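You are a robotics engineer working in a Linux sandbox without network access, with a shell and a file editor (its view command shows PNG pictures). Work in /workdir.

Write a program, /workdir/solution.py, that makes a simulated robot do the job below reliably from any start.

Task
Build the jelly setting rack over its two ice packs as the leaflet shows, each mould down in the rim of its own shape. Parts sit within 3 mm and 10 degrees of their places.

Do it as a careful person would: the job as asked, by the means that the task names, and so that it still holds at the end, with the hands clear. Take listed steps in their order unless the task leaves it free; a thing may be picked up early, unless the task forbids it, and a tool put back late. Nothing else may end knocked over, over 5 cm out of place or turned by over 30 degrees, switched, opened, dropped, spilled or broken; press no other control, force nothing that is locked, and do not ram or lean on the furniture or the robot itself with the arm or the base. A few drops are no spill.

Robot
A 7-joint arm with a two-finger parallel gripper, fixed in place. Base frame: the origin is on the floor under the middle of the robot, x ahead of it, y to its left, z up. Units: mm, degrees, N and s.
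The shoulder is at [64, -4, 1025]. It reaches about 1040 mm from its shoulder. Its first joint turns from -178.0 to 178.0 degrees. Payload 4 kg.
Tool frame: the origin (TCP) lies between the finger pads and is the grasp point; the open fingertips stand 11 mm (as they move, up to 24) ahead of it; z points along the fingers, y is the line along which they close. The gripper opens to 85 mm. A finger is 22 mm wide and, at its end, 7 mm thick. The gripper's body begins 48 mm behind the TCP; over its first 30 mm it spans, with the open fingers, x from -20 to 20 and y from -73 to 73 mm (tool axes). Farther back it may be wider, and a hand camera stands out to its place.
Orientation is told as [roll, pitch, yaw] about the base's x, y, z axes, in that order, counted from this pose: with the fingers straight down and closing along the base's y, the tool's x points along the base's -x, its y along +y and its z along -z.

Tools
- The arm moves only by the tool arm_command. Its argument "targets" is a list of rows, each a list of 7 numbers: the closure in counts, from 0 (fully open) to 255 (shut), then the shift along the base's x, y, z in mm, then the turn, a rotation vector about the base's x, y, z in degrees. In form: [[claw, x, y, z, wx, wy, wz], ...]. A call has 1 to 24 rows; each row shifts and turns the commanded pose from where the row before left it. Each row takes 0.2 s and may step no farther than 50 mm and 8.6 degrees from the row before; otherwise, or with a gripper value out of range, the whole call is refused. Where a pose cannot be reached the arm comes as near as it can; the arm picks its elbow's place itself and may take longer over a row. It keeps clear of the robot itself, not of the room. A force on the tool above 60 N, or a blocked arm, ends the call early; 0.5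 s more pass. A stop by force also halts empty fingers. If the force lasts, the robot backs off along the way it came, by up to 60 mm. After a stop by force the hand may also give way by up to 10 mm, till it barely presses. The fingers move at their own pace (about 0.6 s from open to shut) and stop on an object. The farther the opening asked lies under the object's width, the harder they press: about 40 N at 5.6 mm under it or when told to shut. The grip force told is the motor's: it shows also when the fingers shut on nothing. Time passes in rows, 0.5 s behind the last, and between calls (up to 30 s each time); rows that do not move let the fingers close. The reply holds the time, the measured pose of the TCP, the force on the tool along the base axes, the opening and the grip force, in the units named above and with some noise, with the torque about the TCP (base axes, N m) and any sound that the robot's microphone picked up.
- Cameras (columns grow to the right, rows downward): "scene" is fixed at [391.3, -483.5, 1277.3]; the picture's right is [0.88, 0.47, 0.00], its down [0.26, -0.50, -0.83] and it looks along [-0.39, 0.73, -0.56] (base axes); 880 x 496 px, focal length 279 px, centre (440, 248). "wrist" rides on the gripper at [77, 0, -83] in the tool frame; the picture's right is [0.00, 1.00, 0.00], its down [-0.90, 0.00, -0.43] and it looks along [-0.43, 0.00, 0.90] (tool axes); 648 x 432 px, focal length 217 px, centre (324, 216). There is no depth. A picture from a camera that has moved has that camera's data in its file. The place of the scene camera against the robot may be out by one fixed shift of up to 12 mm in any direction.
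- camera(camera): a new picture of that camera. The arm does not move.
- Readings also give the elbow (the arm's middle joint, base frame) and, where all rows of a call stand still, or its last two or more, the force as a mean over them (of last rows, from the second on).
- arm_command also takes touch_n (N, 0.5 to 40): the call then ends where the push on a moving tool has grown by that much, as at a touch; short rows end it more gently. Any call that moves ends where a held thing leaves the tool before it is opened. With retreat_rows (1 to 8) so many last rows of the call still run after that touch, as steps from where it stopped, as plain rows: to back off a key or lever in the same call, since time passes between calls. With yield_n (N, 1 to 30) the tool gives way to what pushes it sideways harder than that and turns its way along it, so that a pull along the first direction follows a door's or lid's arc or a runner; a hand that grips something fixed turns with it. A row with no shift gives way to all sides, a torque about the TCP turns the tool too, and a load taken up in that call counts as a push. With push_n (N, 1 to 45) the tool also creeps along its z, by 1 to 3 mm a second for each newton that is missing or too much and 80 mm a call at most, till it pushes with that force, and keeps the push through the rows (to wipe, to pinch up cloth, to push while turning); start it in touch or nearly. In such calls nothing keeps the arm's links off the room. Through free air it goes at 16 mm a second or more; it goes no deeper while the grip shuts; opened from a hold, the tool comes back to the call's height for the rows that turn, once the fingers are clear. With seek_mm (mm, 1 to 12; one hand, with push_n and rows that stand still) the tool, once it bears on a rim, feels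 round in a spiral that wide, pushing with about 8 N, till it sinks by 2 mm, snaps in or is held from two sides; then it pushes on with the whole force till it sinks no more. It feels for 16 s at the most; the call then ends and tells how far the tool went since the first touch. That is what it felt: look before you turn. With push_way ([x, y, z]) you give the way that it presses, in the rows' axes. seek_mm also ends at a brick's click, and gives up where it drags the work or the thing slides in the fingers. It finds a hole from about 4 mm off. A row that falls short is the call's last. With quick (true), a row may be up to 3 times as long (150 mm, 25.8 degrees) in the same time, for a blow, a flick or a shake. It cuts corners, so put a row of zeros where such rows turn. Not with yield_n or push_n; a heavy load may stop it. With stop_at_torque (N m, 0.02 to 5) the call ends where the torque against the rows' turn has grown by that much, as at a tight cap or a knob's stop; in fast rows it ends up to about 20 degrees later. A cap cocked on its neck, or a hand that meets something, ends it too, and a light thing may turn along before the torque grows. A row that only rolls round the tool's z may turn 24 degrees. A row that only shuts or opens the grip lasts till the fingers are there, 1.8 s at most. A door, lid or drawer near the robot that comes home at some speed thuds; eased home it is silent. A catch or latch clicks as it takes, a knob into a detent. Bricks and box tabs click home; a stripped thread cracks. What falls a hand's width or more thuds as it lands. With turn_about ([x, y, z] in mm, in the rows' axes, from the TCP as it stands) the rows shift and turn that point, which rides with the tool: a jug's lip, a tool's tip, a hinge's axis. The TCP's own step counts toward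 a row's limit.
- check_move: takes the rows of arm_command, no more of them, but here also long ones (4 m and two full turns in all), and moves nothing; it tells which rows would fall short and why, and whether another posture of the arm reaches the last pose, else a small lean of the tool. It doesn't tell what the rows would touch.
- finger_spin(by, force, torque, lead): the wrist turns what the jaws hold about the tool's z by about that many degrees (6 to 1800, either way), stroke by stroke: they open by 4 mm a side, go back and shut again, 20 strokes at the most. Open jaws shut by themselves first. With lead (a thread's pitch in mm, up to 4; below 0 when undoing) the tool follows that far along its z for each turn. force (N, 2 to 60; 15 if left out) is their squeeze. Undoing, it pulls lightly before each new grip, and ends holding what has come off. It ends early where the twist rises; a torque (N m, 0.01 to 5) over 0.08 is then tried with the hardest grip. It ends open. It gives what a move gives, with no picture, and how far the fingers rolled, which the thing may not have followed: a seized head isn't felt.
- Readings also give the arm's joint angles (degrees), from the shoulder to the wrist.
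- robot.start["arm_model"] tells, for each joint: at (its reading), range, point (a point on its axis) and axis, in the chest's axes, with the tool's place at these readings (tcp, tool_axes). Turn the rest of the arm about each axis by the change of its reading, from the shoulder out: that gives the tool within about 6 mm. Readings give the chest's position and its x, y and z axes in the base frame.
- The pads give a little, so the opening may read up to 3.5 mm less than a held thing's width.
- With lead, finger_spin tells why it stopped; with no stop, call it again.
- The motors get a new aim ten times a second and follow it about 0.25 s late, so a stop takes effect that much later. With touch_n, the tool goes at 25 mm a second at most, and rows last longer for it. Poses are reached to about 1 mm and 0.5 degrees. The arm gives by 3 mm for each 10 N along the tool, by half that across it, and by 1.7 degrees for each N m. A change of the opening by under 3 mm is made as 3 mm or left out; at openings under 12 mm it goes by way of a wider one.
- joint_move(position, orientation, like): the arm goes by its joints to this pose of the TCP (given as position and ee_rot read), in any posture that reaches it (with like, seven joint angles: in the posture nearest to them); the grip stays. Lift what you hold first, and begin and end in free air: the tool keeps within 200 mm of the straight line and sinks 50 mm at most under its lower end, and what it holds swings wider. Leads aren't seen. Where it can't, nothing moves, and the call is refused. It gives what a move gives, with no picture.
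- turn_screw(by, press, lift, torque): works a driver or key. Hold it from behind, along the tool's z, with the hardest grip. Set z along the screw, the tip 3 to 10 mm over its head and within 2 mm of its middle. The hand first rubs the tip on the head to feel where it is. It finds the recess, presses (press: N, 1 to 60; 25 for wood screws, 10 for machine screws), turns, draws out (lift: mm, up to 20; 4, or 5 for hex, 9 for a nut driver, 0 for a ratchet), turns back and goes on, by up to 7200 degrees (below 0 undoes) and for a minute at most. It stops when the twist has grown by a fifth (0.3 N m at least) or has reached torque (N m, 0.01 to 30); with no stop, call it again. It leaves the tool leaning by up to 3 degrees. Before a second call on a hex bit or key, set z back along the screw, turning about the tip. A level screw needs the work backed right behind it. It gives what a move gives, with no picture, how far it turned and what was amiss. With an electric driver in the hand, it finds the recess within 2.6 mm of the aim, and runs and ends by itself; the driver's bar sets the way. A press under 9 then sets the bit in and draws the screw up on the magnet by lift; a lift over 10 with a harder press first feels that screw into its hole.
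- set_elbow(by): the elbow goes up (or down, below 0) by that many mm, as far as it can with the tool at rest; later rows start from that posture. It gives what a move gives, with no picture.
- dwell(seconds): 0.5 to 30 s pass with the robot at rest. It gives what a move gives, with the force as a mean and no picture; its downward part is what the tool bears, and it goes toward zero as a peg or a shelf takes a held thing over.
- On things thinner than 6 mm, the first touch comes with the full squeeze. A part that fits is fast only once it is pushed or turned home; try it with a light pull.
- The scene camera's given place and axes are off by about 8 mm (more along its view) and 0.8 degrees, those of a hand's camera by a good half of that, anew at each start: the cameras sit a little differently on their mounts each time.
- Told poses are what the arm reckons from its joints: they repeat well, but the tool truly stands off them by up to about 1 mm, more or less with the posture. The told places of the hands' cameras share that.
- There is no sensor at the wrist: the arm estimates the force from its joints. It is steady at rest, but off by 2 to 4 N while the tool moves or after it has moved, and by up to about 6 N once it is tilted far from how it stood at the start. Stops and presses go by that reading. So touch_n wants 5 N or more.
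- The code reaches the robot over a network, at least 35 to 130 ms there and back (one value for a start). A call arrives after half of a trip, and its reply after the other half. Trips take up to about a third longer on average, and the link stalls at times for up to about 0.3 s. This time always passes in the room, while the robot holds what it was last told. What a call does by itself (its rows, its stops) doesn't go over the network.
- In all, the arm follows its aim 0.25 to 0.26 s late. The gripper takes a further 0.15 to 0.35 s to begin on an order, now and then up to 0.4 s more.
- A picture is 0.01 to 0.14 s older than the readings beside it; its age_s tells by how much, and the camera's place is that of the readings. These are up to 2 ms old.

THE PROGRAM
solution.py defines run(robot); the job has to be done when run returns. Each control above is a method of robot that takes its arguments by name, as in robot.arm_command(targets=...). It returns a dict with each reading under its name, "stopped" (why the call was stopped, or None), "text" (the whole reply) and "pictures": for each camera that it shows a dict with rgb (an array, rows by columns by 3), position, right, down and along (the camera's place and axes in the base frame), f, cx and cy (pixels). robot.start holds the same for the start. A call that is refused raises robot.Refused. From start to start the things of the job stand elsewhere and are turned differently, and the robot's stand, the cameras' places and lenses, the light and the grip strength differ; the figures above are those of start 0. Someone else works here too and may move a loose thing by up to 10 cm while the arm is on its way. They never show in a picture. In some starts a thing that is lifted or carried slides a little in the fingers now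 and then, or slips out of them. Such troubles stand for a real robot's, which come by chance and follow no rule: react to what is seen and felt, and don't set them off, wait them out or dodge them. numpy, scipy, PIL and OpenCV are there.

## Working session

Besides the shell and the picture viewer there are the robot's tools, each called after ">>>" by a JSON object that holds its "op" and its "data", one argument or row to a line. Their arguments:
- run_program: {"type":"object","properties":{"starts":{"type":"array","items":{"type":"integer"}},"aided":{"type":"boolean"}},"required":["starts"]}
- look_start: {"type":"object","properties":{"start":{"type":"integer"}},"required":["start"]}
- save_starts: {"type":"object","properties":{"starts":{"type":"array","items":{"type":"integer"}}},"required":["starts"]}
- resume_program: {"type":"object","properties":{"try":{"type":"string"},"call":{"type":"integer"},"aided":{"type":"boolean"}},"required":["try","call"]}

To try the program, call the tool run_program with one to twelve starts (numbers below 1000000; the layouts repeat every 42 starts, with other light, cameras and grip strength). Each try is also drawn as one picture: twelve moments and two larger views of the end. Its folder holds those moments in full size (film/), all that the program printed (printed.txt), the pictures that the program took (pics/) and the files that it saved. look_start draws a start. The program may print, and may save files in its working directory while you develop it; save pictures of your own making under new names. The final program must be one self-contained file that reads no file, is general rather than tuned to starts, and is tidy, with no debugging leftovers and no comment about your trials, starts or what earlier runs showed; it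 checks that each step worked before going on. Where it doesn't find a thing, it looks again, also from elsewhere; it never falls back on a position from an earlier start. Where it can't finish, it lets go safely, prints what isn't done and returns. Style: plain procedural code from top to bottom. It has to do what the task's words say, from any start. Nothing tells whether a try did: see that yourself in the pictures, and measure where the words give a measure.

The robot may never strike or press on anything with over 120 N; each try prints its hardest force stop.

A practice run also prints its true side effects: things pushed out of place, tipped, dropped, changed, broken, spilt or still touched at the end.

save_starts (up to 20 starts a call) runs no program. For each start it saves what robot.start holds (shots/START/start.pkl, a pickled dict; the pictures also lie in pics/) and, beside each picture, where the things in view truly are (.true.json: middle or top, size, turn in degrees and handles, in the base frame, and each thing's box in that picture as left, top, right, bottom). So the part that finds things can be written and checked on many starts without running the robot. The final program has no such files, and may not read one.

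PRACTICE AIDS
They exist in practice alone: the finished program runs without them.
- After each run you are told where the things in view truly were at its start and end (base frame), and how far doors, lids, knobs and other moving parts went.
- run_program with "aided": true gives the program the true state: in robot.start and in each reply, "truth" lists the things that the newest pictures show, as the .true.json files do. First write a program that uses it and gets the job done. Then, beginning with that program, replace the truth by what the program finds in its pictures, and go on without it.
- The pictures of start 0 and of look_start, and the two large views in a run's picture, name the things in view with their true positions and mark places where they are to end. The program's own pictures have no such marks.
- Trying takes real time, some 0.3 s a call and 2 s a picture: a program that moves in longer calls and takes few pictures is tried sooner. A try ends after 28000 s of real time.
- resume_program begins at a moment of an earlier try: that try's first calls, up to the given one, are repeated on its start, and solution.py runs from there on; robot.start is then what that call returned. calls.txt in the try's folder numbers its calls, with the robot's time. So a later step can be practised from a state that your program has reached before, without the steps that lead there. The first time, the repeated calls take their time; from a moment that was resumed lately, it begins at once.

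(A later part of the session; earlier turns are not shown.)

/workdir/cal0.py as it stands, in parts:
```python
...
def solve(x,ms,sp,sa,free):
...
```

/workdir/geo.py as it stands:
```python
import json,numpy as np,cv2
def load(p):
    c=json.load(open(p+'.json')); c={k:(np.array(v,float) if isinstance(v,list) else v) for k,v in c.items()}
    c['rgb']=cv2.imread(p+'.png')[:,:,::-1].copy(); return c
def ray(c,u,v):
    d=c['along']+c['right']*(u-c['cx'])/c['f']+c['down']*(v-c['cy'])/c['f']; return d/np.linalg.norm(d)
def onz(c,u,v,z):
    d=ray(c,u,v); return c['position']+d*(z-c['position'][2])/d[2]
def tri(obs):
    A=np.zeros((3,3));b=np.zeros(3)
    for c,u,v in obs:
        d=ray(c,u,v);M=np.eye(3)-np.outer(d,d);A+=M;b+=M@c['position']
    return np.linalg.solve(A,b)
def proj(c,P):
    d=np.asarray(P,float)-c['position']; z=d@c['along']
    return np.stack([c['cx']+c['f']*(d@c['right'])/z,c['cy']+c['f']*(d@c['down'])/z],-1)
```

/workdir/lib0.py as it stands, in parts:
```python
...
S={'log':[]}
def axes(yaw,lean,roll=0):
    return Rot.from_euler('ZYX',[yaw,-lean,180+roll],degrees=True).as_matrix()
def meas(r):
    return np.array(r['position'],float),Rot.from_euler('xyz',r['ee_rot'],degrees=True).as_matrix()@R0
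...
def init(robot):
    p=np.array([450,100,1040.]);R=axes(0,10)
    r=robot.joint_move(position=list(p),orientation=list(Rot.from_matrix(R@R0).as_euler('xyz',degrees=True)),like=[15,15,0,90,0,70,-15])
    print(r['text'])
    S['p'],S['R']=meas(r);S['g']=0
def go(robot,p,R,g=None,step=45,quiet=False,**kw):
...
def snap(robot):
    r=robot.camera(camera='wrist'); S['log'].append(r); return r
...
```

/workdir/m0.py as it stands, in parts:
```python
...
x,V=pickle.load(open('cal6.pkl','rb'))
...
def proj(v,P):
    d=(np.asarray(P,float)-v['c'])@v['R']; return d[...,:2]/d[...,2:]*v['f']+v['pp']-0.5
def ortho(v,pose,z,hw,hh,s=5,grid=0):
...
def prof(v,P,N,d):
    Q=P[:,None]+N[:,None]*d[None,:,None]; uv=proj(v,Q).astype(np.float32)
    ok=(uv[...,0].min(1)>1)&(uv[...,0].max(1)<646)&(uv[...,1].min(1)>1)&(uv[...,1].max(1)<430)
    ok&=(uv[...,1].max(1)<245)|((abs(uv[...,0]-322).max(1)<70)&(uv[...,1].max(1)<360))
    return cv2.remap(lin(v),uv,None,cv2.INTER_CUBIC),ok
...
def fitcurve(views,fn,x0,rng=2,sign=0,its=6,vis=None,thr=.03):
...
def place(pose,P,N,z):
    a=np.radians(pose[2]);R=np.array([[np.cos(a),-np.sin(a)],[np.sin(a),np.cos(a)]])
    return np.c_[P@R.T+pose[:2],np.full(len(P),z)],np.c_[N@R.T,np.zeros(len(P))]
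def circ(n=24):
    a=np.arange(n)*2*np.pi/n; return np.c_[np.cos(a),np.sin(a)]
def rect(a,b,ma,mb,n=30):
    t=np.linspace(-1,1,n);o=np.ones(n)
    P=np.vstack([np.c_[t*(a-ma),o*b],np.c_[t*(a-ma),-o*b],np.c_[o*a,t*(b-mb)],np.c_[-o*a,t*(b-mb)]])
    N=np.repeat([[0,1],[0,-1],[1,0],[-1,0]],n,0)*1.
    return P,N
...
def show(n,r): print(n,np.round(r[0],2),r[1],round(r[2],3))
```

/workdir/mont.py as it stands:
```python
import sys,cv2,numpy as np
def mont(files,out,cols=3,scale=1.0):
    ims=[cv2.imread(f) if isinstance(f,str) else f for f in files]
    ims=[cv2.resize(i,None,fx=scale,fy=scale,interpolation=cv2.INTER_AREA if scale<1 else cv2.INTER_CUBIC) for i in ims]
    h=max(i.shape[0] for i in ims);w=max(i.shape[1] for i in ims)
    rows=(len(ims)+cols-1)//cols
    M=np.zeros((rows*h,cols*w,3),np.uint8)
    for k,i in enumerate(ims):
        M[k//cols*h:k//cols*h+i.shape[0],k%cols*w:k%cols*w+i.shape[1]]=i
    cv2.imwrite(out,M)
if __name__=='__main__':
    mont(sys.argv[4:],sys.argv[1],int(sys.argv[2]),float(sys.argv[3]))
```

View /workdir/view/a.png

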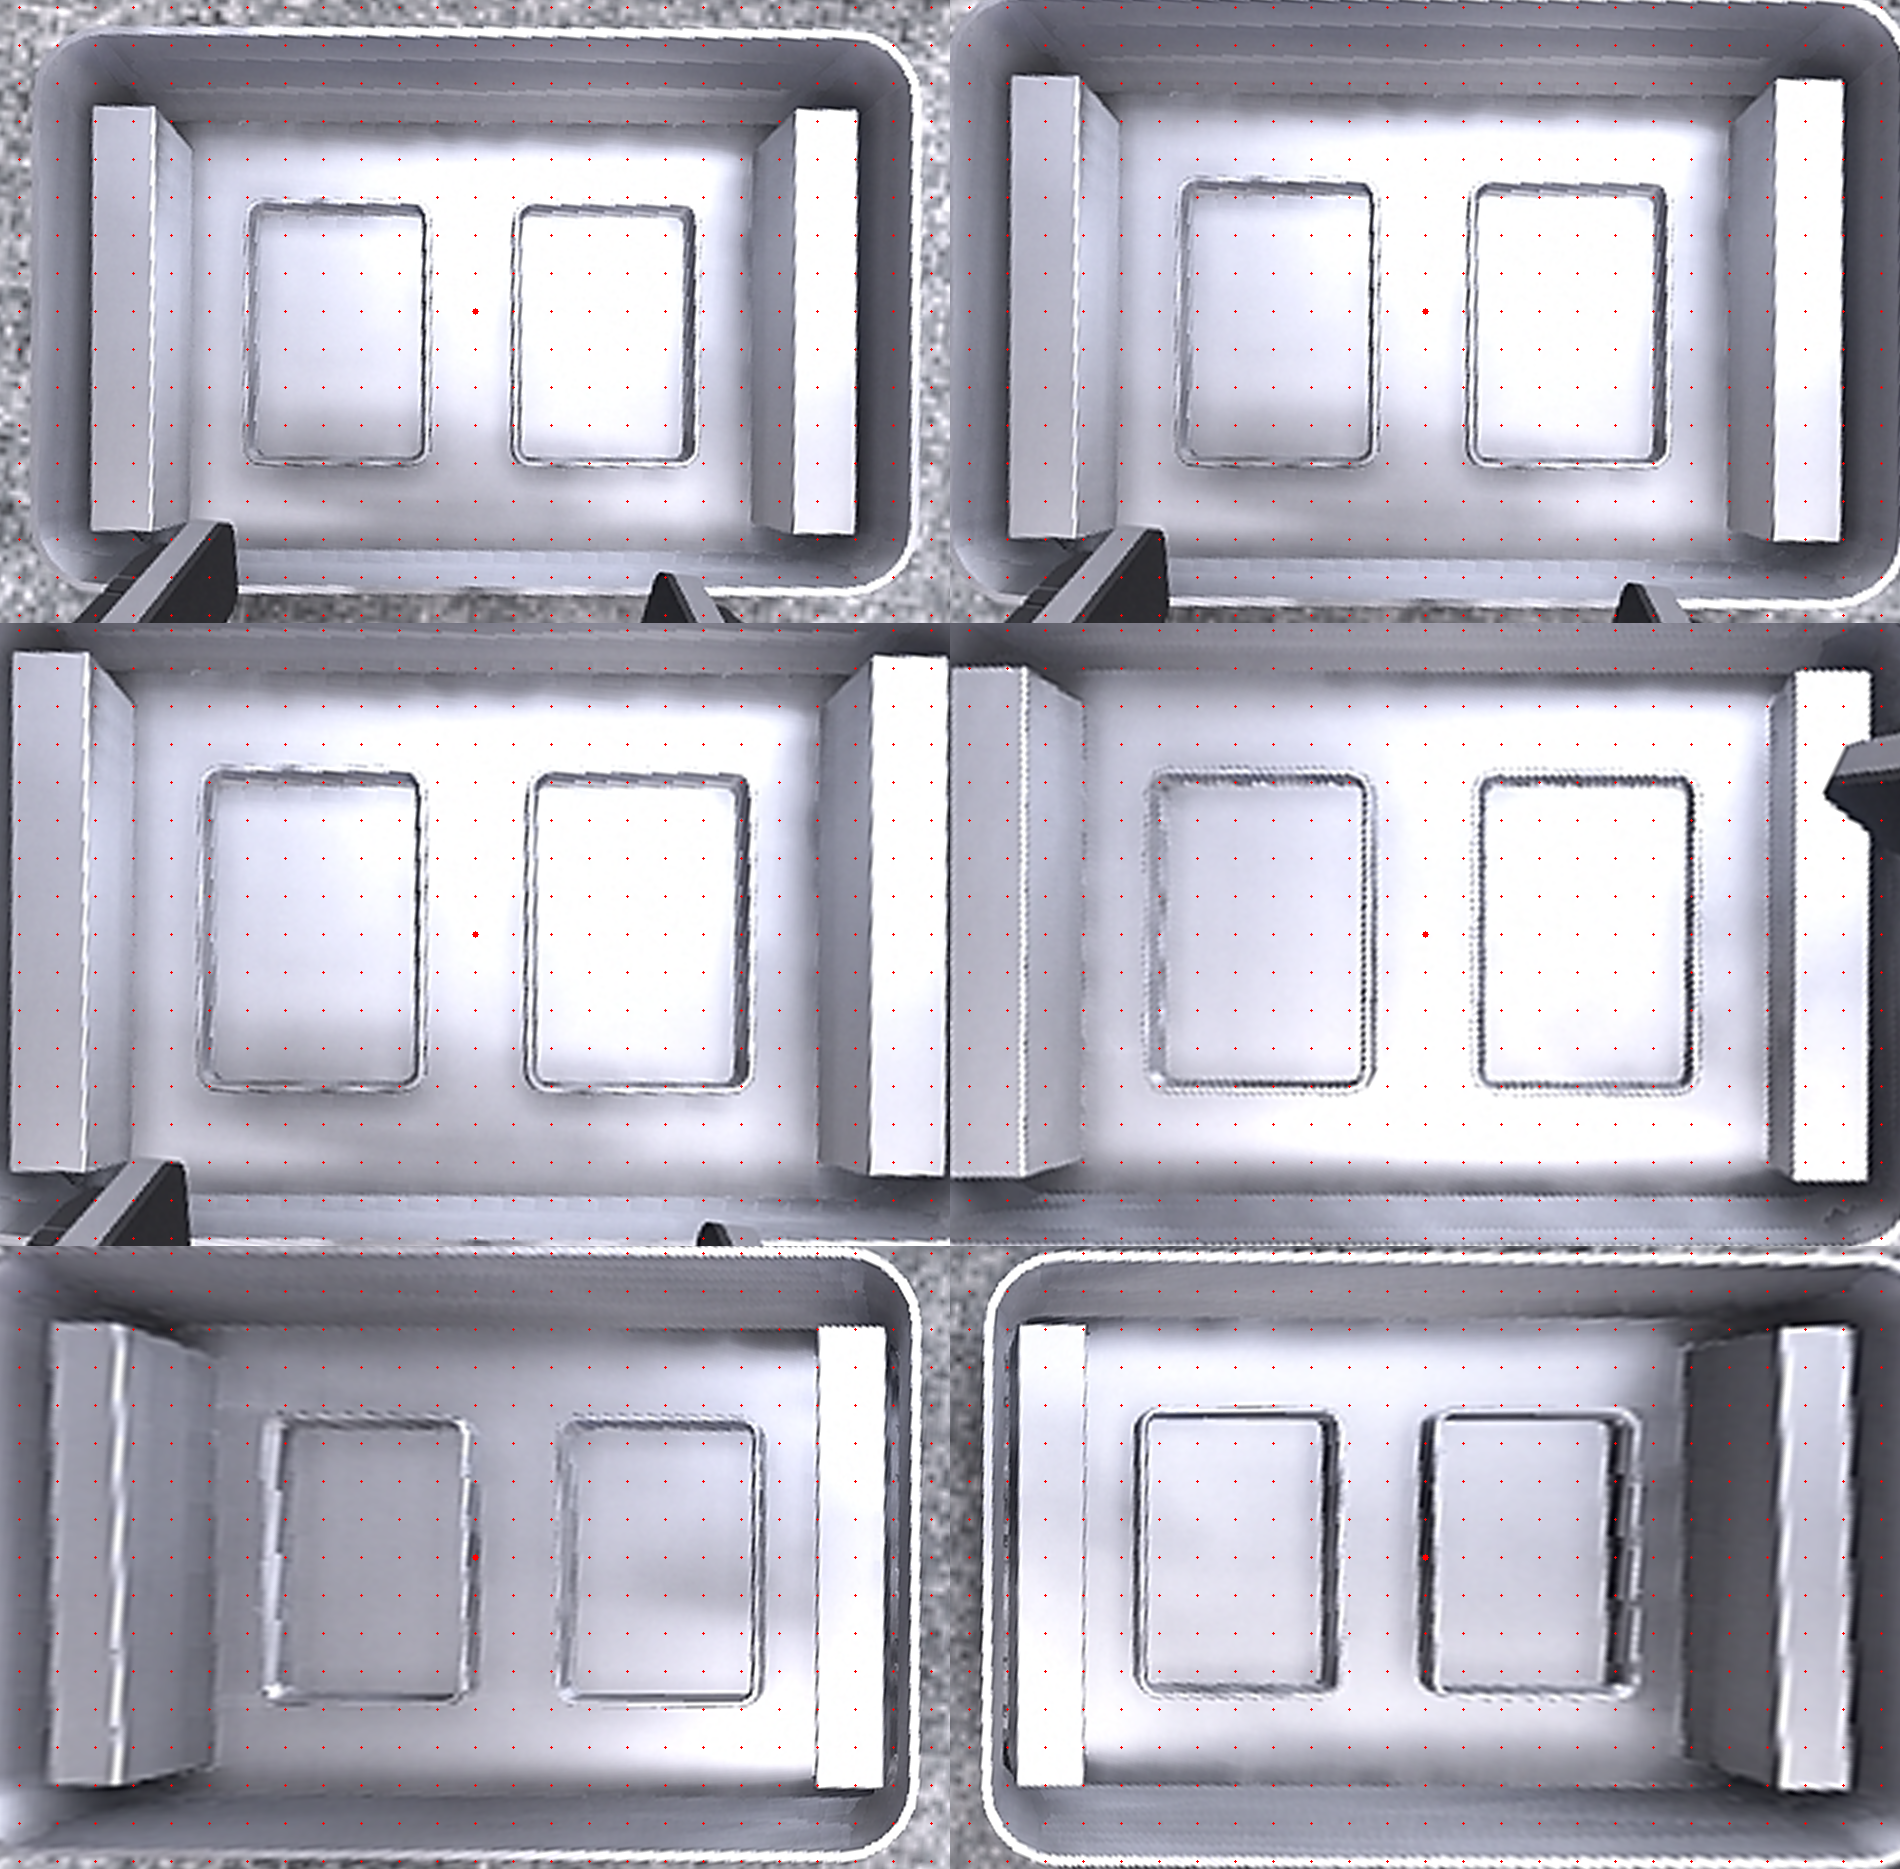

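```bash
cd /workdir; python3 - <<'E'
from m0 import *
np.set_printoptions(suppress=True,linewidth=200)
vs=[8,9,10,11,12,13,14,15,16]
p=np.array([632.27,272.84,-84.24])
def two(x,m=3):
    P,N=rect(x[1],x[2],m,m,20)
    return place(p,np.vstack([P+[x[0],0],P-[x[0],0]]),np.vstack([N,N]),x[3])
show('ledge',fitcurve(vs,two,[98,8.5,60,767],2.5,-1))
show('ledge',fitcurve(vs,two,[97,8.5,59,768],2.5,-1))
show('pocket',fitcurve(vs,lambda x:two(x,8),[43,27,40,745],2.,-1))
show('pocket',fitcurve(vs,lambda x:two(x,8),[43,28.5,41.5,746],1.,1))
show('pocket far',fitcurve(vs,lambda x:two(x,8),[43,27,40,743],2.,-1,vis=far))
show('pan floor',fitcurve(vs,lambda x:place(p,*[a[:60] for a in rect(100,x[0],25,25)],x[1]),[69,743],2,-1,vis=far,thr=.01))
for q in ([454,364,-93],[449,288,-93]):
    show('pack',fitcurve([14,15,16,17,18,20,8],lambda x:place(x[:3],*rect(x[3],x[4],8,8),x[5]),q+[25,37.5,761],2,-1,vis=far))
from geo import tri
def T(obs):
    A=np.zeros((3,3));b=np.zeros(3)
    for i,u,w in obs:
        v=V[i];d=v['R']@[(u-324)/v['f'],(w-216)/v['f'],1];d/=np.linalg.norm(d);M=np.eye(3)-np.outer(d,d);A+=M;b+=M@v['c']
    return np.linalg.solve(A,b)
# post tops
a=T([(19,260+(1096-910)/3.5,100+(562-455)/3.5),(18,290+(997-910)/3.5,85+233/3.5)])
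b=T([(19,260+(1318-910)/3.5,100+(576-455)/3.5),(18,290+(1194-910)/3.5,85+245/3.5)])
c=T([(19,260+(1083-910)/3.5,100+(777-455)/3.5),(18,290+(991-910)/3.5,85+380/3.5)])
d=T([(19,260+(1307-910)/3.5,100+(789-455)/3.5),(18,290+(1157-910)/3.5,85+390/3.5)])
print(a,b,c,d)
C=circ()
for q in (a,b,c,d):
    show('post',fitcurve([14,15,16,18,19,20],lambda x:place([x[0],x[1],0],C*x[2],C,x[3]),[q[0],q[1],8,q[2]],1.5,-1))
# side elevation of a post
def elev(v,q,s=9):
    d=v['c'][:2]-q[:2];d/=np.linalg.norm(d);e=np.array([-d[1],d[0],0])
    u,z=np.meshgrid(np.arange(-15,15,1/s),np.arange(835,735,-1/s))
    o=cv2.remap(v['rgb'],proj(v,np.array([q[0],q[1],0])+u[...,None]*e+z[...,None]*[0,0,1]).astype(np.float32),None,cv2.INTER_CUBIC)[:,:,::-1].copy()
    for zz in range(740,835,5): cv2.line(o,(0,(835-zz)*s),(30 if zz%10==0 else 12,(835-zz)*s),(0,255,0),1)
    print(np.degrees(np.arctan2(np.linalg.norm(v['c'][:2]-q[:2]),v['c'][2]-np.array([750,810]))))
    return o
mont([elev(V[i],q) for i,q in((1,b),(1,d),(12,a),(17,c),(4,b),(18,b))],'view/a.png',6,1)
E
```

```text
ledge [ 98.97   8.64  59.76 767.68] 1131 0.1
ledge [ 98.97   8.65  59.76 767.69] 1131 0.104
pocket [ 42.11  26.09  38.64 745.6 ] 1293 0.291
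pocket [ 42.92  28.31  41.68 745.5 ] 1219 0.375
pocket far [ 41.99  26.45  38.92 744.84] 907 0.178
pan floor [ 66.57 747.28] 384 0.326
pack [ -2966.07 -56614.87    -93.43  57105.38     36.97    761.29] 191 0.11
pack [448.99 288.13 -93.49  24.82  37.36 759.84] 630 0.177
[464.82505489 215.38464407 802.36780684] [462.4920878  173.4537115  802.23345556] [424.65649791 217.68394836 802.48080507] [422.53464772 175.90476864 803.1729916 ]
post [464.71 215.07   9.14 803.  ] 144 0.092
post [462.15 173.13   9.13 802.96] 143 0.093
post [424.74 217.49   9.14 803.02] 144 0.098
post [422.23 175.54   9.15 802.82] 144 0.099
[37.95801704 45.30789484]
[39.60389255 46.99198188]
[44.06036094 55.12142525]
[34.6902119  47.15133405]
[50.26234891 61.83541741]
[24.41429201 32.95941353]
```

View /workdir/view/a.png

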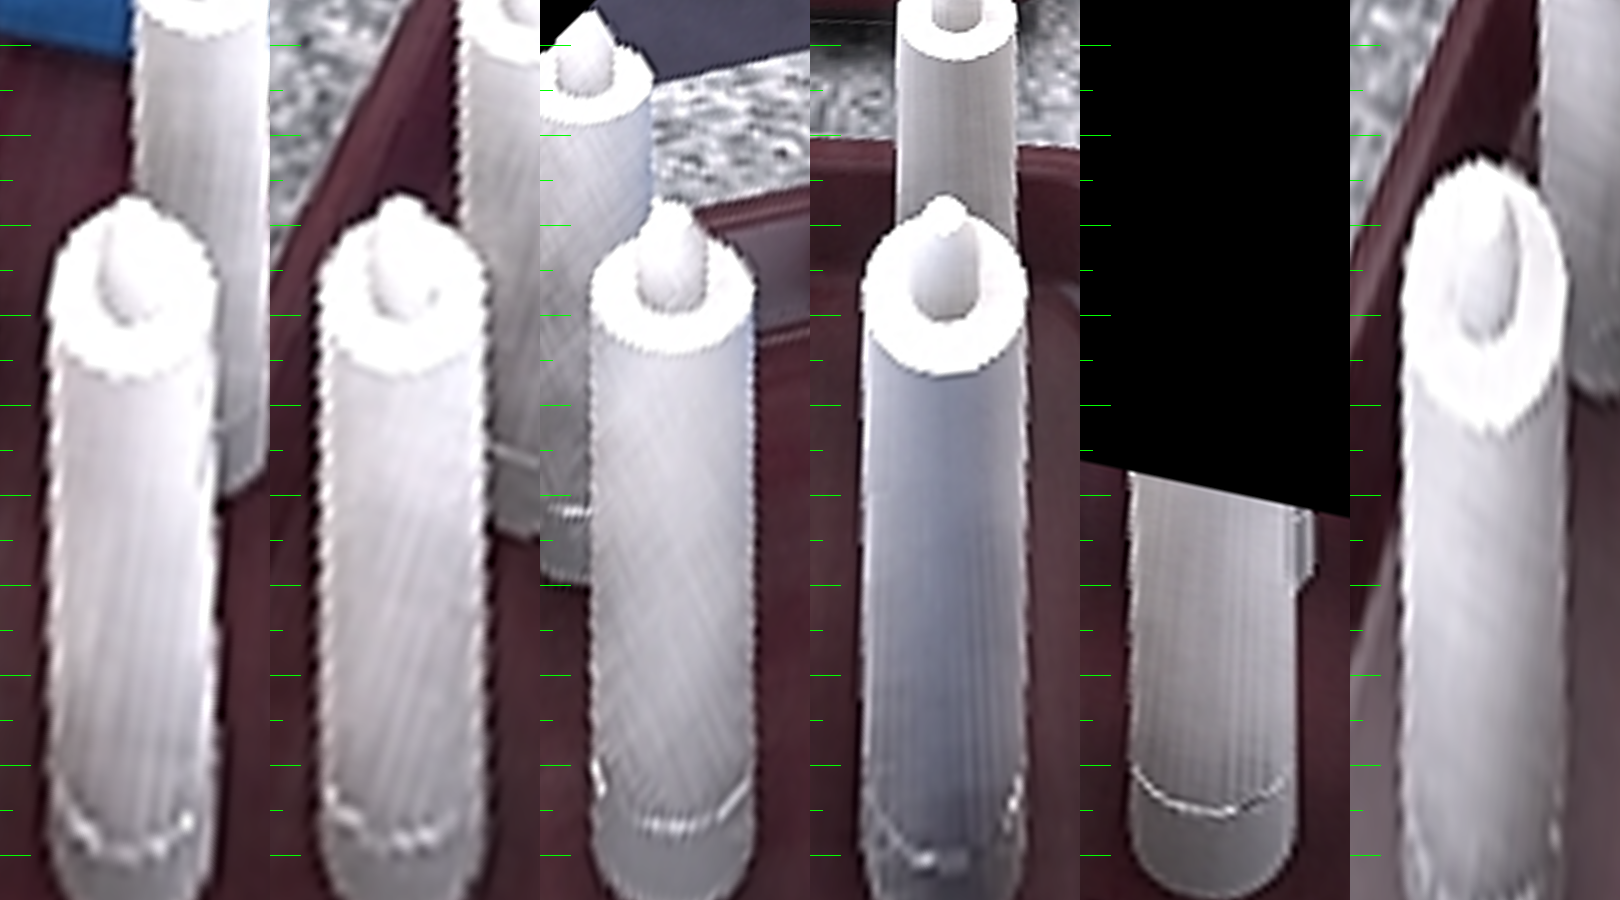

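```bash
cd /workdir; cat > m1.py <<'E'
from m0 import *
np.set_printoptions(suppress=True,linewidth=200)
M={'heart':[(527,40),(452,44)],'star':[(445,-106),(602,36)],'leaf':[(593,-114),(518,-110)],'square':[(672,-42),(597,-39)],'triangle':[(680,32)],'hexagon':[(522,-35),(668,-118)]}
from skimage_free import contour
out={}
ims=[]
for k,ps in M.items():
    acc=[]
    for p in ps[:1]:
        os_=[]
        for i in (1,2,3,4,5,6,7):
            uv=proj(V[i],[*p,767])
            if not(40<uv[0]<600 and 40<uv[1]<215): continue
            o=ortho(V[i],(*p,-93.1),767,32,32,8).astype(np.float32); os_.append(o/np.percentile(o.sum(2),96))
        print(k,len(os_))
        m=np.mean(os_,0); ims.append(np.clip(m*600,0,255).astype(np.uint8)); out[k]=m.sum(2)
mont(ims,'view/a.png',3,.7)
pickle.dump(out,open('tops.pkl','wb'))
E
sed -i '/skimage_free/d' m1.py; python3 m1.py
python3 - <<'E'
import pickle,numpy as np,cv2
from scipy.ndimage import map_coordinates,gaussian_filter,gaussian_filter1d
np.set_printoptions(suppress=True,linewidth=220)
T=pickle.load(open('/workdir/tops.pkl','rb'))
res={}
for k,m in T.items():
    g=gaussian_filter(m,3)
    c=np.array({'star':[0,-2],'triangle':[0,-4.5],'heart':[0,1]}.get(k,[0,0]),float)
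    a=np.radians(np.arange(0,360,2.));r=np.arange(8,31,.05)
    X=c[0]+np.cos(a)[:,None]*r;Y=c[1]+np.sin(a)[:,None]*r
    pr=map_coordinates(g,[(32-Y)*8-.5,(X+32)*8-.5],order=1)
    j=pr.argmax(1);P=np.c_[X[range(180),j],Y[range(180),j]]
    t=np.roll(P,-2,0)-np.roll(P,2,0);N=np.c_[t[:,1],-t[:,0]]/np.linalg.norm(t,axis=1)[:,None]
    d=np.arange(-3,3,.05);Q=P[:,None]+N[:,None]*d[None,:,None]
    pr=np.gradient(map_coordinates(g,[(32-Q[...,1])*8-.5,(Q[...,0]+32)*8-.5],order=1),axis=1)
    O=P+N*d[pr.argmin(1)][:,None];I=P+N*d[pr.argmax(1)][:,None]
    print(k,'outer',O.min(0).round(2),O.max(0).round(2),np.ptp(O,axis=0).round(2),'wall',np.median(np.linalg.norm(O-I,axis=1)).round(2))
    res[k]=(O,I)
pickle.dump(res,open('/workdir/outl.pkl','wb'))
E
```

```text
heart 4
star 3
leaf 4
square 4
triangle 5
hexagon 4
heart outer [-22.64 -18.6 ] [22.03 18.14] [44.67 36.74] wall 2.1
star outer [-23.61 -22.88] [22.74 21.89] [46.34 44.78] wall 2.1
leaf outer [-26.11 -18.99] [24.62 17.65] [50.73 36.64] wall 2.0
square outer [-18.64 -19.89] [19.38 18.15] [38.02 38.04] wall 2.0
triangle outer [-21.88 -20.26] [21.28 18.98] [43.15 39.25] wall 2.0
hexagon outer [-20.36 -22.4 ] [19.4  21.49] [39.76 43.89] wall 2.05
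```

View /workdir/view/a.png

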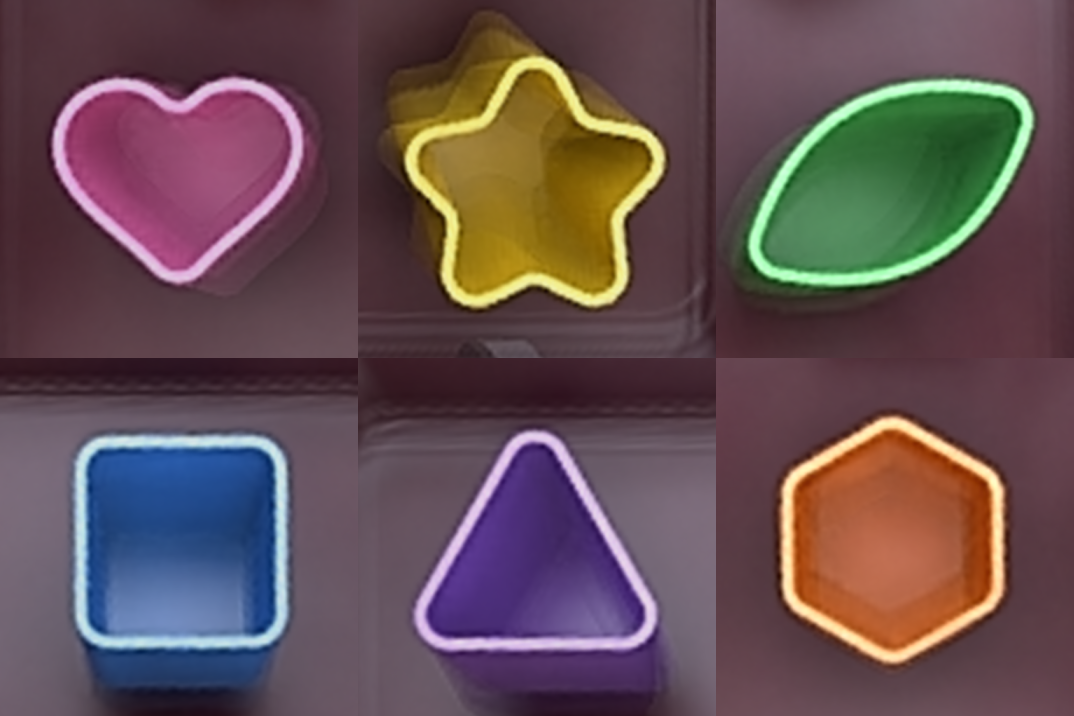

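```bash
cd /workdir; cat > m2.py <<'E'
from m0 import *
from scipy.interpolate import CubicSpline
np.set_printoptions(suppress=True,linewidth=220)
R=pickle.load(open('outl.pkl','rb'))
cfg={'heart':(1,90,31,(0,1)),'star':(5,90,9,(0,-2)),'leaf':(2,30,19,(0,0)),'square':(4,90,9,(0,0)),'triangle':(3,90,13,(0,-4.5)),'hexagon':(6,90,7,(0,0))}
def spl(n,r):
    r=np.r_[r,r[-2::-1]]; return CubicSpline(np.linspace(0,2*np.pi/n,len(r)),r,bc_type='periodic')
SH={}
for k,(n,a0,K,c) in cfg.items():
    O,I=R[k];P=(O+I)/2
    def res(x):
        d=P-x[:2];return np.r_[np.hypot(*d.T)-spl(n,x[3:])(np.arctan2(d[:,1],d[:,0])-np.radians(x[2])),(x[1]-c[1])*(n==1)]
    s=least_squares(res,np.r_[c,a0,[19]*K]);x=s.x
    SH[k]=(n,x[3:].round(2)); print(k,x[:3].round(2),np.abs(s.fun).max().round(2),'off bbox',(x[:2]-(O.min(0)+O.max(0))/2).round(2),list(map(float,x[3:].round(1))))
pickle.dump(SH,open('shapes.pkl','wb'))
def outline(k,off=0,m=90):
    n,r=SH[k];a=np.arange(m)*2*np.pi/m;f=spl(n,r);e=np.c_[np.cos(a),np.sin(a)];t=np.c_[-e[:,1],e[:,0]]
    N=e*f(a)[:,None]-t*f(a,1)[:,None];N/=np.linalg.norm(N,axis=1)[:,None]
    return e*f(a)[:,None]+off*N,N
if __name__=='__main__':
  for k,p,a in (('square',(597,-39),0),('square',(672,-42),0),('hexagon',(522,-35),90),('leaf',(593,-114),30),('heart',(528,40),90),('triangle',(675.5,32),90),('star',(600,36),90)):
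    vs=[1,2,3,4,5,6,7,8,10,14]
    r=fitcurve(vs,lambda x:place(x[:3],*outline(k,x[3]),x[4]),[*p,a-93,1,767],1.5,-1,vis=far);show(k+' top',r)
    q=r[0][:3]
    show(k+' bottom',fitcurve(vs,lambda x:place(q,*outline(k,x[0]),x[1]),[0,743],2.5,-1,vis=lambda v,P,N:((P-v['c'])*N).sum(1)<-30,thr=.02))
    show(k+' bottom743',fitcurve(vs,lambda x:place(q,*outline(k,x[0]),743),[0],2.5,-1,vis=lambda v,P,N:((P-v['c'])*N).sum(1)<-30,thr=.02))
E
python3 m2.py
python3 - <<'E'
from m0 import *
ims=[]
for p,vs,z0 in (([596.9,602.45,-90.78],[21,26,27,28,24],0),([441.12,604.62,-90.76],[21,22,23,24,25],-1.2)):
  for z in (751,753):
    o=[];w=[]
    for i in vs:
        a=ortho(V[i],p,z+z0,115,72,4).astype(np.float32)
        m=V[i]['rgb'];k=np.full_like(m,255);k[245:]=0;V[i]['rgb']=k;b=ortho(V[i],p,z+z0,115,72,4)/255.;V[i]['rgb']=m
        a=a*b;o+=[a,a[::-1,::-1]];w+=[b,b[::-1,::-1]]
    o=(np.sum(o,0)/np.maximum(np.sum(w,0),.01)).mean(2);lo,hi=np.percentile(o[30:-30,30:-30],[1,99.8])
    ims.append(cv2.cvtColor(np.clip((o-lo)/(hi-lo)*255,0,255).astype(np.uint8),cv2.COLOR_GRAY2BGR))
mont(ims,'view/a.png',2,1)
E
```

```text
heart [-0.22  1.   90.16] 0.1 off bbox [0.08 1.23] [11.9, 12.2, 13.3, 15.2, 16.9, 18.4, 19.6, 20.7, 21.5, 22.0, 22.4, 22.5, 22.3, 21.8, 21.0, 20.1, 19.1, 18.1, 17.1, 16.4, 15.8, 15.3, 15.1, 14.9, 15.0, 15.2, 15.7, 16.4, 17.4, 18.2, 18.5]
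star [-0.4  -2.17 90.16] 0.19 off bbox [ 0.03 -1.68] [23.0, 22.7, 21.9, 20.4, 18.9, 17.6, 16.6, 15.9, 15.6]
leaf [-0.77 -0.63 30.16] 0.11 off bbox [-0.02  0.03] [27.3, 26.9, 25.4, 23.7, 22.3, 21.0, 20.0, 19.1, 18.3, 17.6, 17.0, 16.5, 16.1, 15.8, 15.5, 15.3, 15.2, 15.1, 15.1]
square [ 0.36 -0.87  0.18] 0.14 off bbox [-0.02  0.  ] [17.9, 18.0, 18.2, 18.7, 19.4, 20.3, 21.5, 22.7, 23.1]
triangle [ -0.31  -4.99 -29.87] 0.13 off bbox [-0.01 -4.35] [22.9, 22.6, 21.7, 19.9, 18.4, 17.2, 16.3, 15.5, 15.0, 14.6, 14.3, 14.1, 14.1]
hexagon [-0.44 -0.51 90.22] 0.1 off bbox [ 0.03 -0.06] [20.8, 20.6, 20.0, 19.4, 19.1, 18.9, 18.8]
square top [596.29 -38.42 -92.91   1.   767.06] 399 0.095
square bottom [ -1.08 745.3 ] 167 0.245
square bottom743 [-2.15] 145 0.359
square top [671.14 -42.31 -92.97   0.99 767.07] 344 0.096
square bottom [ -1.16 745.34] 145 0.177
square bottom743 [-2.22] 135 0.105
hexagon top [521.5  -34.54  -2.9    1.04 766.98] 428 0.094
hexagon bottom [ -0.65 746.04] 70 0.202
hexagon bottom743 [-1.33] 47 0.209
leaf top [ 592.33 -113.06  -63.02    0.96  767.28] 266 0.092
leaf bottom [ -1.12 745.1 ] 162 0.189
leaf bottom743 [-1.86] 164 0.382
heart top [528.01  40.14  -2.97   1.02 767.14] 346 0.093
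heart bottom [ -0.68 746.53] 153 0.098
heart bottom743 [-1.61] 151 0.417
triangle top [675.01  32.54  -2.97   0.95 767.15] 321 0.076
triangle bottom [ -1.81 744.08] 175 0.09
triangle bottom743 [-2.34] 177 0.097
star top [600.18  36.38  -2.99   1.1  767.12] 337 0.091
star bottom [ -1.11 744.81] 247 0.197
star bottom743 [-1.74] 248 0.377
```

View /workdir/view/a.png

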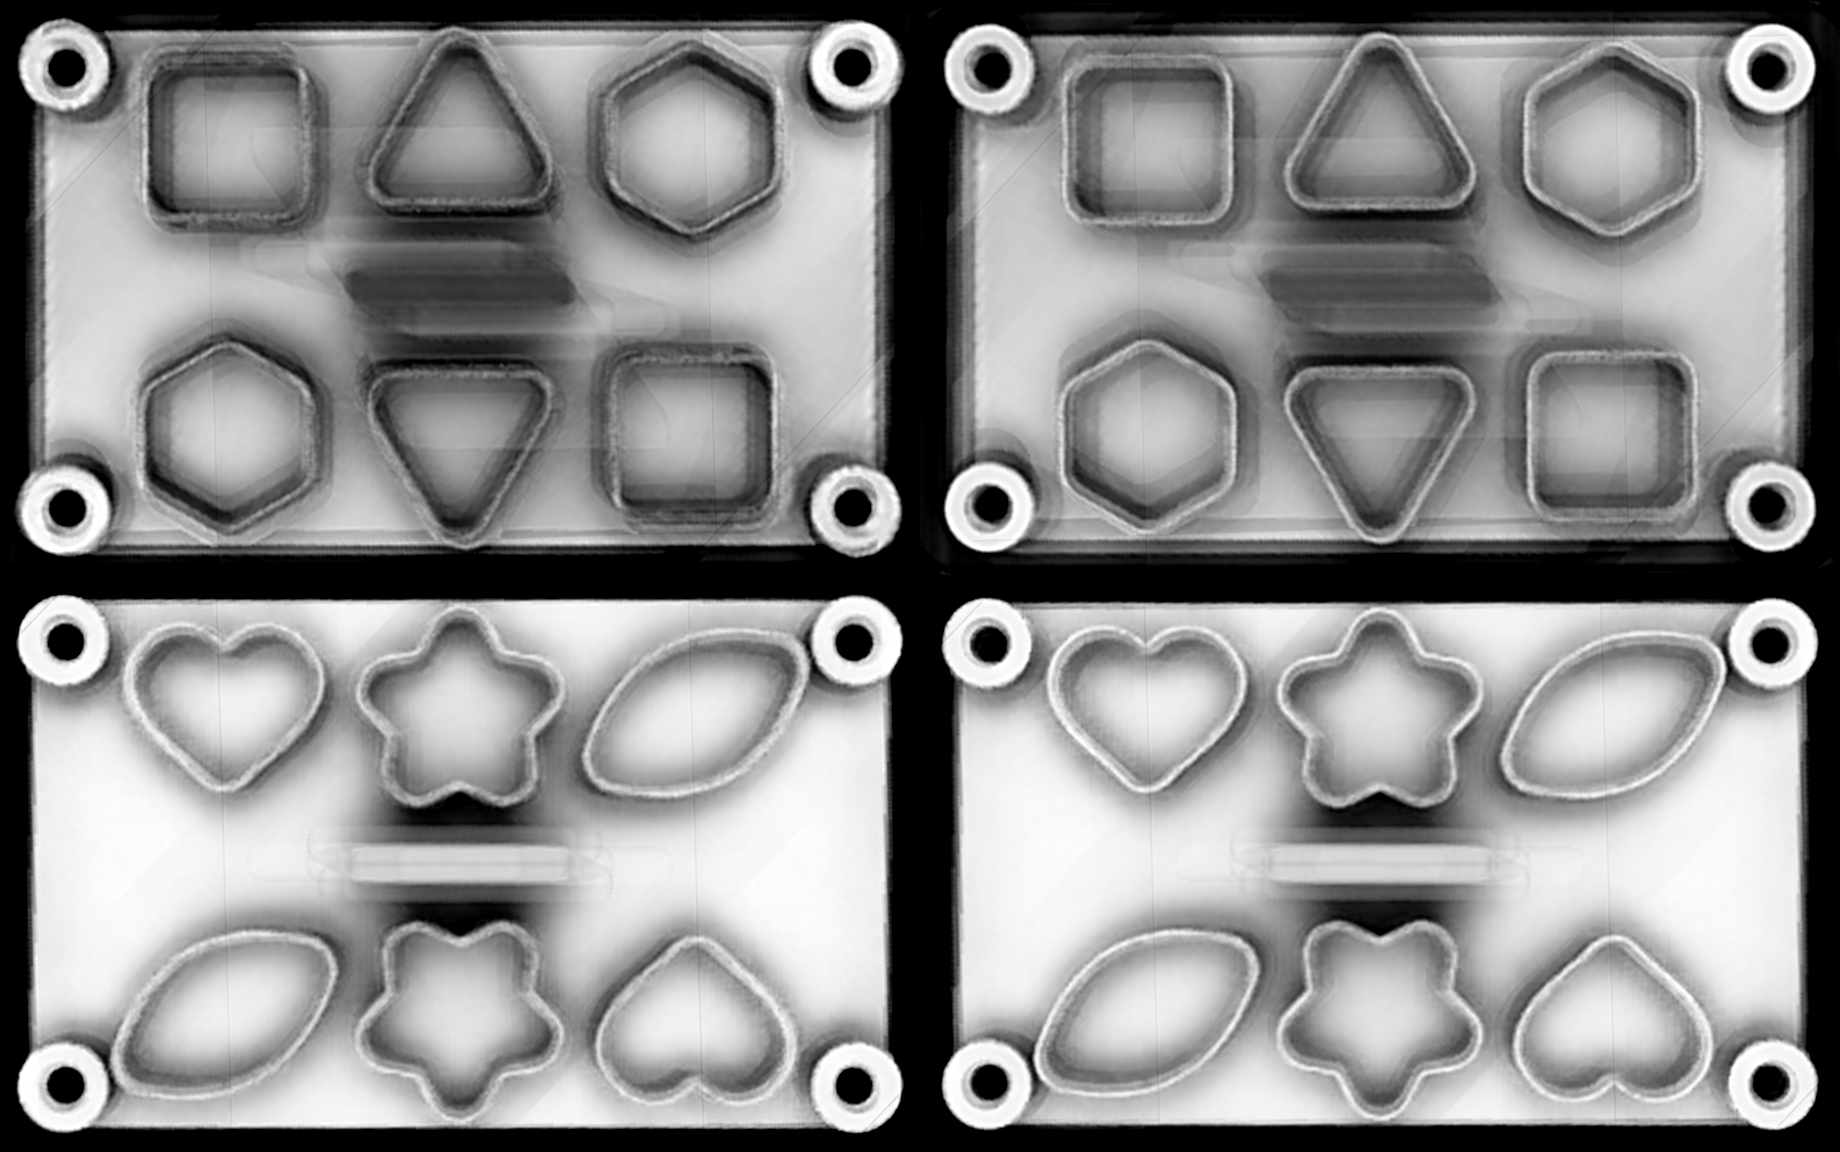

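```bash
cd /workdir; cat > m3.py <<'E'
from m2 import *
def ridgefit(views,fn,x0):
    def cost(x):
        P,N=fn(x);s=0
        for i in views:
            pr,ok=prof(V[i],P,N,np.array([-1.5,-.3,0,.3,1.5]));pr=pr.sum(2)
            s+=np.tanh(5*(pr[:,1:4].mean(1)-(pr[:,0]+pr[:,4])/2))[ok].sum()
        return -s
    from scipy.optimize import minimize
    x0=np.array(x0,float)
    r=minimize(cost,x0,method='Nelder-Mead',options=dict(initial_simplex=np.vstack([x0,x0+np.eye(len(x0))*.7]),xatol=.01,fatol=.01)); return r.x
def slot(p,k,x):
    P,N=outline(k,x[3]);P,N=place(x[:3],P,N,0);P=np.vstack([P[:,:2],-P[:,:2]]);N=np.vstack([N[:,:2],-N[:,:2]]);return place(p,P,N,x[4])
for p,vs,L,z in (([596.9,602.45,-90.78],[21,26,27,28,24,23],(('square',-58,37,0),('triangle',0,37,90),('hexagon',58,37,90)),753.5),([441.12,604.62,-90.76],[21,22,23,24,25],(('heart',-58,38,90),('star',0,37,90),('leaf',58,37,30)),752.3)):
    for k,u,v,a in L:
        x=ridgefit(vs,lambda x:slot(p,k,x),[u,v,a,2.5,z]);print(k,x.round(2))
        x2=x.copy()
        for sgn,vis,nm,o in ((-1,far,'inner top (occluding?)',-.7),(1,near,'inner',-.7),(-1,near,'outer',.7)):
            show('   '+nm,fitcurve(vs,lambda y:slot(p,k,[*x[:3],y[0],y[1]]),[x[3]+o,x[4]],1,1 if o<0 else -1,vis=vis,thr=.02))
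E
python3 m3.py
```

```text
heart [-0.22  1.   90.16] 0.1 off bbox [0.08 1.23] [11.9, 12.2, 13.3, 15.2, 16.9, 18.4, 19.6, 20.7, 21.5, 22.0, 22.4, 22.5, 22.3, 21.8, 21.0, 20.1, 19.1, 18.1, 17.1, 16.4, 15.8, 15.3, 15.1, 14.9, 15.0, 15.2, 15.7, 16.4, 17.4, 18.2, 18.5]
star [-0.4  -2.17 90.16] 0.19 off bbox [ 0.03 -1.68] [23.0, 22.7, 21.9, 20.4, 18.9, 17.6, 16.6, 15.9, 15.6]
leaf [-0.77 -0.63 30.16] 0.11 off bbox [-0.02  0.03] [27.3, 26.9, 25.4, 23.7, 22.3, 21.0, 20.0, 19.1, 18.3, 17.6, 17.0, 16.5, 16.1, 15.8, 15.5, 15.3, 15.2, 15.1, 15.1]
square [ 0.36 -0.87  0.18] 0.14 off bbox [-0.02  0.  ] [17.9, 18.0, 18.2, 18.7, 19.4, 20.3, 21.5, 22.7, 23.1]
triangle [ -0.31  -4.99 -29.87] 0.13 off bbox [-0.01 -4.35] [22.9, 22.6, 21.7, 19.9, 18.4, 17.2, 16.3, 15.5, 15.0, 14.6, 14.3, 14.1, 14.1]
hexagon [-0.44 -0.51 90.22] 0.1 off bbox [ 0.03 -0.06] [20.8, 20.6, 20.0, 19.4, 19.1, 18.9, 18.8]
square [-58.01  37.01  -0.24   2.81 753.99]
   inner top (occluding?) [  2.21 753.99] 499 0.163
   inner [  2.26 754.01] 366 0.199
   outer [  3.44 753.48] 375 0.1
triangle [ -0.14  37.21  90.26   2.79 753.9 ]
   inner top (occluding?) [  2.2  753.98] 543 0.196
   inner [  2.09 754.02] 391 0.19
   outer [  3.41 753.65] 405 0.189
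hexagon [ 57.97  36.94  90.22   2.77 754.04]
   inner top (occluding?) [  2.04 754.27] 461 0.099
   inner [  2.16 753.91] 471 0.191
   outer [  3.34 753.44] 478 0.138
heart [-57.97  38.68  90.29   1.96 752.46]
   inner top (occluding?) [  1.83 751.21] 496 0.299
   inner [  1.4  753.28] 322 0.29
   outer [  2.68 752.81] 313 0.237
star [ -0.04  37.46  90.14   2.83 752.47]
   inner top (occluding?) [  2.15 752.86] 516 0.255
   inner [  2.12 753.09] 322 0.305
   outer [  3.73 753.08] 320 0.193
leaf [ 58.23  37.29  29.95   2.78 752.67]
   inner top (occluding?) [  2.23 752.87] 520 0.199
   inner [  2.45 753.74] 291 0.199
   outer [  3.68 753.18] 289 0.194
```

```bash
cd /workdir
cat lib0.py > solution.py; cat >> solution.py <<'E'
def rows(robot,rs,**kw):
    r=robot.arm_command(targets=[[S['g']]+list(map(float,x)) for x in rs],**kw); return r
def rep(t,r): print(t,r['position'],r['ee_rot'],r['contact_force'],r['gripper_width'],r['finger_force'],r['stopped'],r['time'])
def sync(r): S['p'],S['R']=meas(r)
def grip(robot,g):
    S['g']=g; r=rows(robot,[[0]*6]); rep('grip %d'%g,r); return r
def exact(robot,p,R,n=2):
    r=go(robot,p,R,quiet=True)
    for i in range(n):
        sync(r); r=go(robot,p,R,quiet=True)
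    rep('exact %s'%np.round(p,1),r); return r
def shot(robot,r):
    s=snap(robot); s['state']=r
def run(robot):
    init(robot)
    r=go(robot,(500,-250,900),axes(0,0))
    rep('a',r); rep('dwell',robot.dwell(seconds=1)); rep('zero',rows(robot,[[0]*6]))
    for d in ([.3,0,0],[.3,0,0],[.3,0,0],[-.3,0,0],[-.3,0,0],[0,.5,0],[0,.5,0],[0,-.5,0],[0,0,.5],[0,0,-.5],[0,0,-.5]): rep(str(d),rows(robot,[d+[0,0,0]]))
    for d in ([.2,0,0],[-.2,0,0],[0,.2,0],[0,0,.2],[0,0,.2],[0,0,-.2]): rep('w'+str(d),rows(robot,[[0,0,0]+d]))
    r=rows(robot,[[0.04,0.14,0,0,0,0]]*24);rep('24x',r)
    r=rows(robot,[[0]*6]); sync(r)
    exact(robot,(420,-250,800),axes(0,0))
    for g in (0,60,100,140,200,235,255):
        r=grip(robot,g); shot(robot,r)
        r=rows(robot,[[0,0,-5,0,0,0]]*12,touch_n=6); rep('touch',r); rep('dw',robot.dwell(seconds=.5))
        r=rows(robot,[[0,0,1,0,0,0]]); rep('up1',r)
        r=rows(robot,[[0,0,1,0,0,0]]); rep('up1',r)
        sync(r); go(robot,(420,-250,790),axes(0,0),quiet=True)
    print(r['text'])
    def trial(name,c,ztip,yaw,lean,w,tip):
        R=axes(yaw,lean); p=np.array([c[0],c[1],ztip])-R[:,2]*(tip-(11 if name=='post' else 5))
        p[2]=ztip-R[2,2]*tip+11*abs(R[2,0])
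        S['g']=int(255*(1-(w+14)/85))
        go(robot,[*S['p'][:2],890],S['R'],quiet=True); go(robot,[*p[:2],890],R,quiet=True)
        r=exact(robot,p+[0,0,45],R,1); shot(robot,r)
        r=go(robot,p,R,step=10,touch_n=8); shot(robot,r)
        r=grip(robot,255); shot(robot,r)
        r=go(robot,p+[0,0,50],R,step=10); shot(robot,r); rep('lifted',r)
        r=go(robot,p+[0,0,-2],R,step=10,touch_n=6); rep('down',r)
        r=grip(robot,int(255*(1-(w+6)/85))); shot(robot,r)
        go(robot,p+[0,0,50],R,step=10,quiet=True)
    trial('leaf',(592.3,-113),753,-63,15,32,23.5)
    trial('star',(600.2,36.4),753,15,20,44,22.5)
    trial('heart',(528,40),753,87,0,36,23)
    trial('square',(596.3,-38.4),753,-3,25,38,23)
    trial('post',(464.7,215.1),780,42,20,18,24)
    trial('pack',(449,288.1),748,-3.5,10,50,21)
    trial('deck',(441.1,604.6),756,89.2,20,8,24)
    pickle.dump(S['log'],open('log.pkl','wb'))
E
```

```text
(no output)
```

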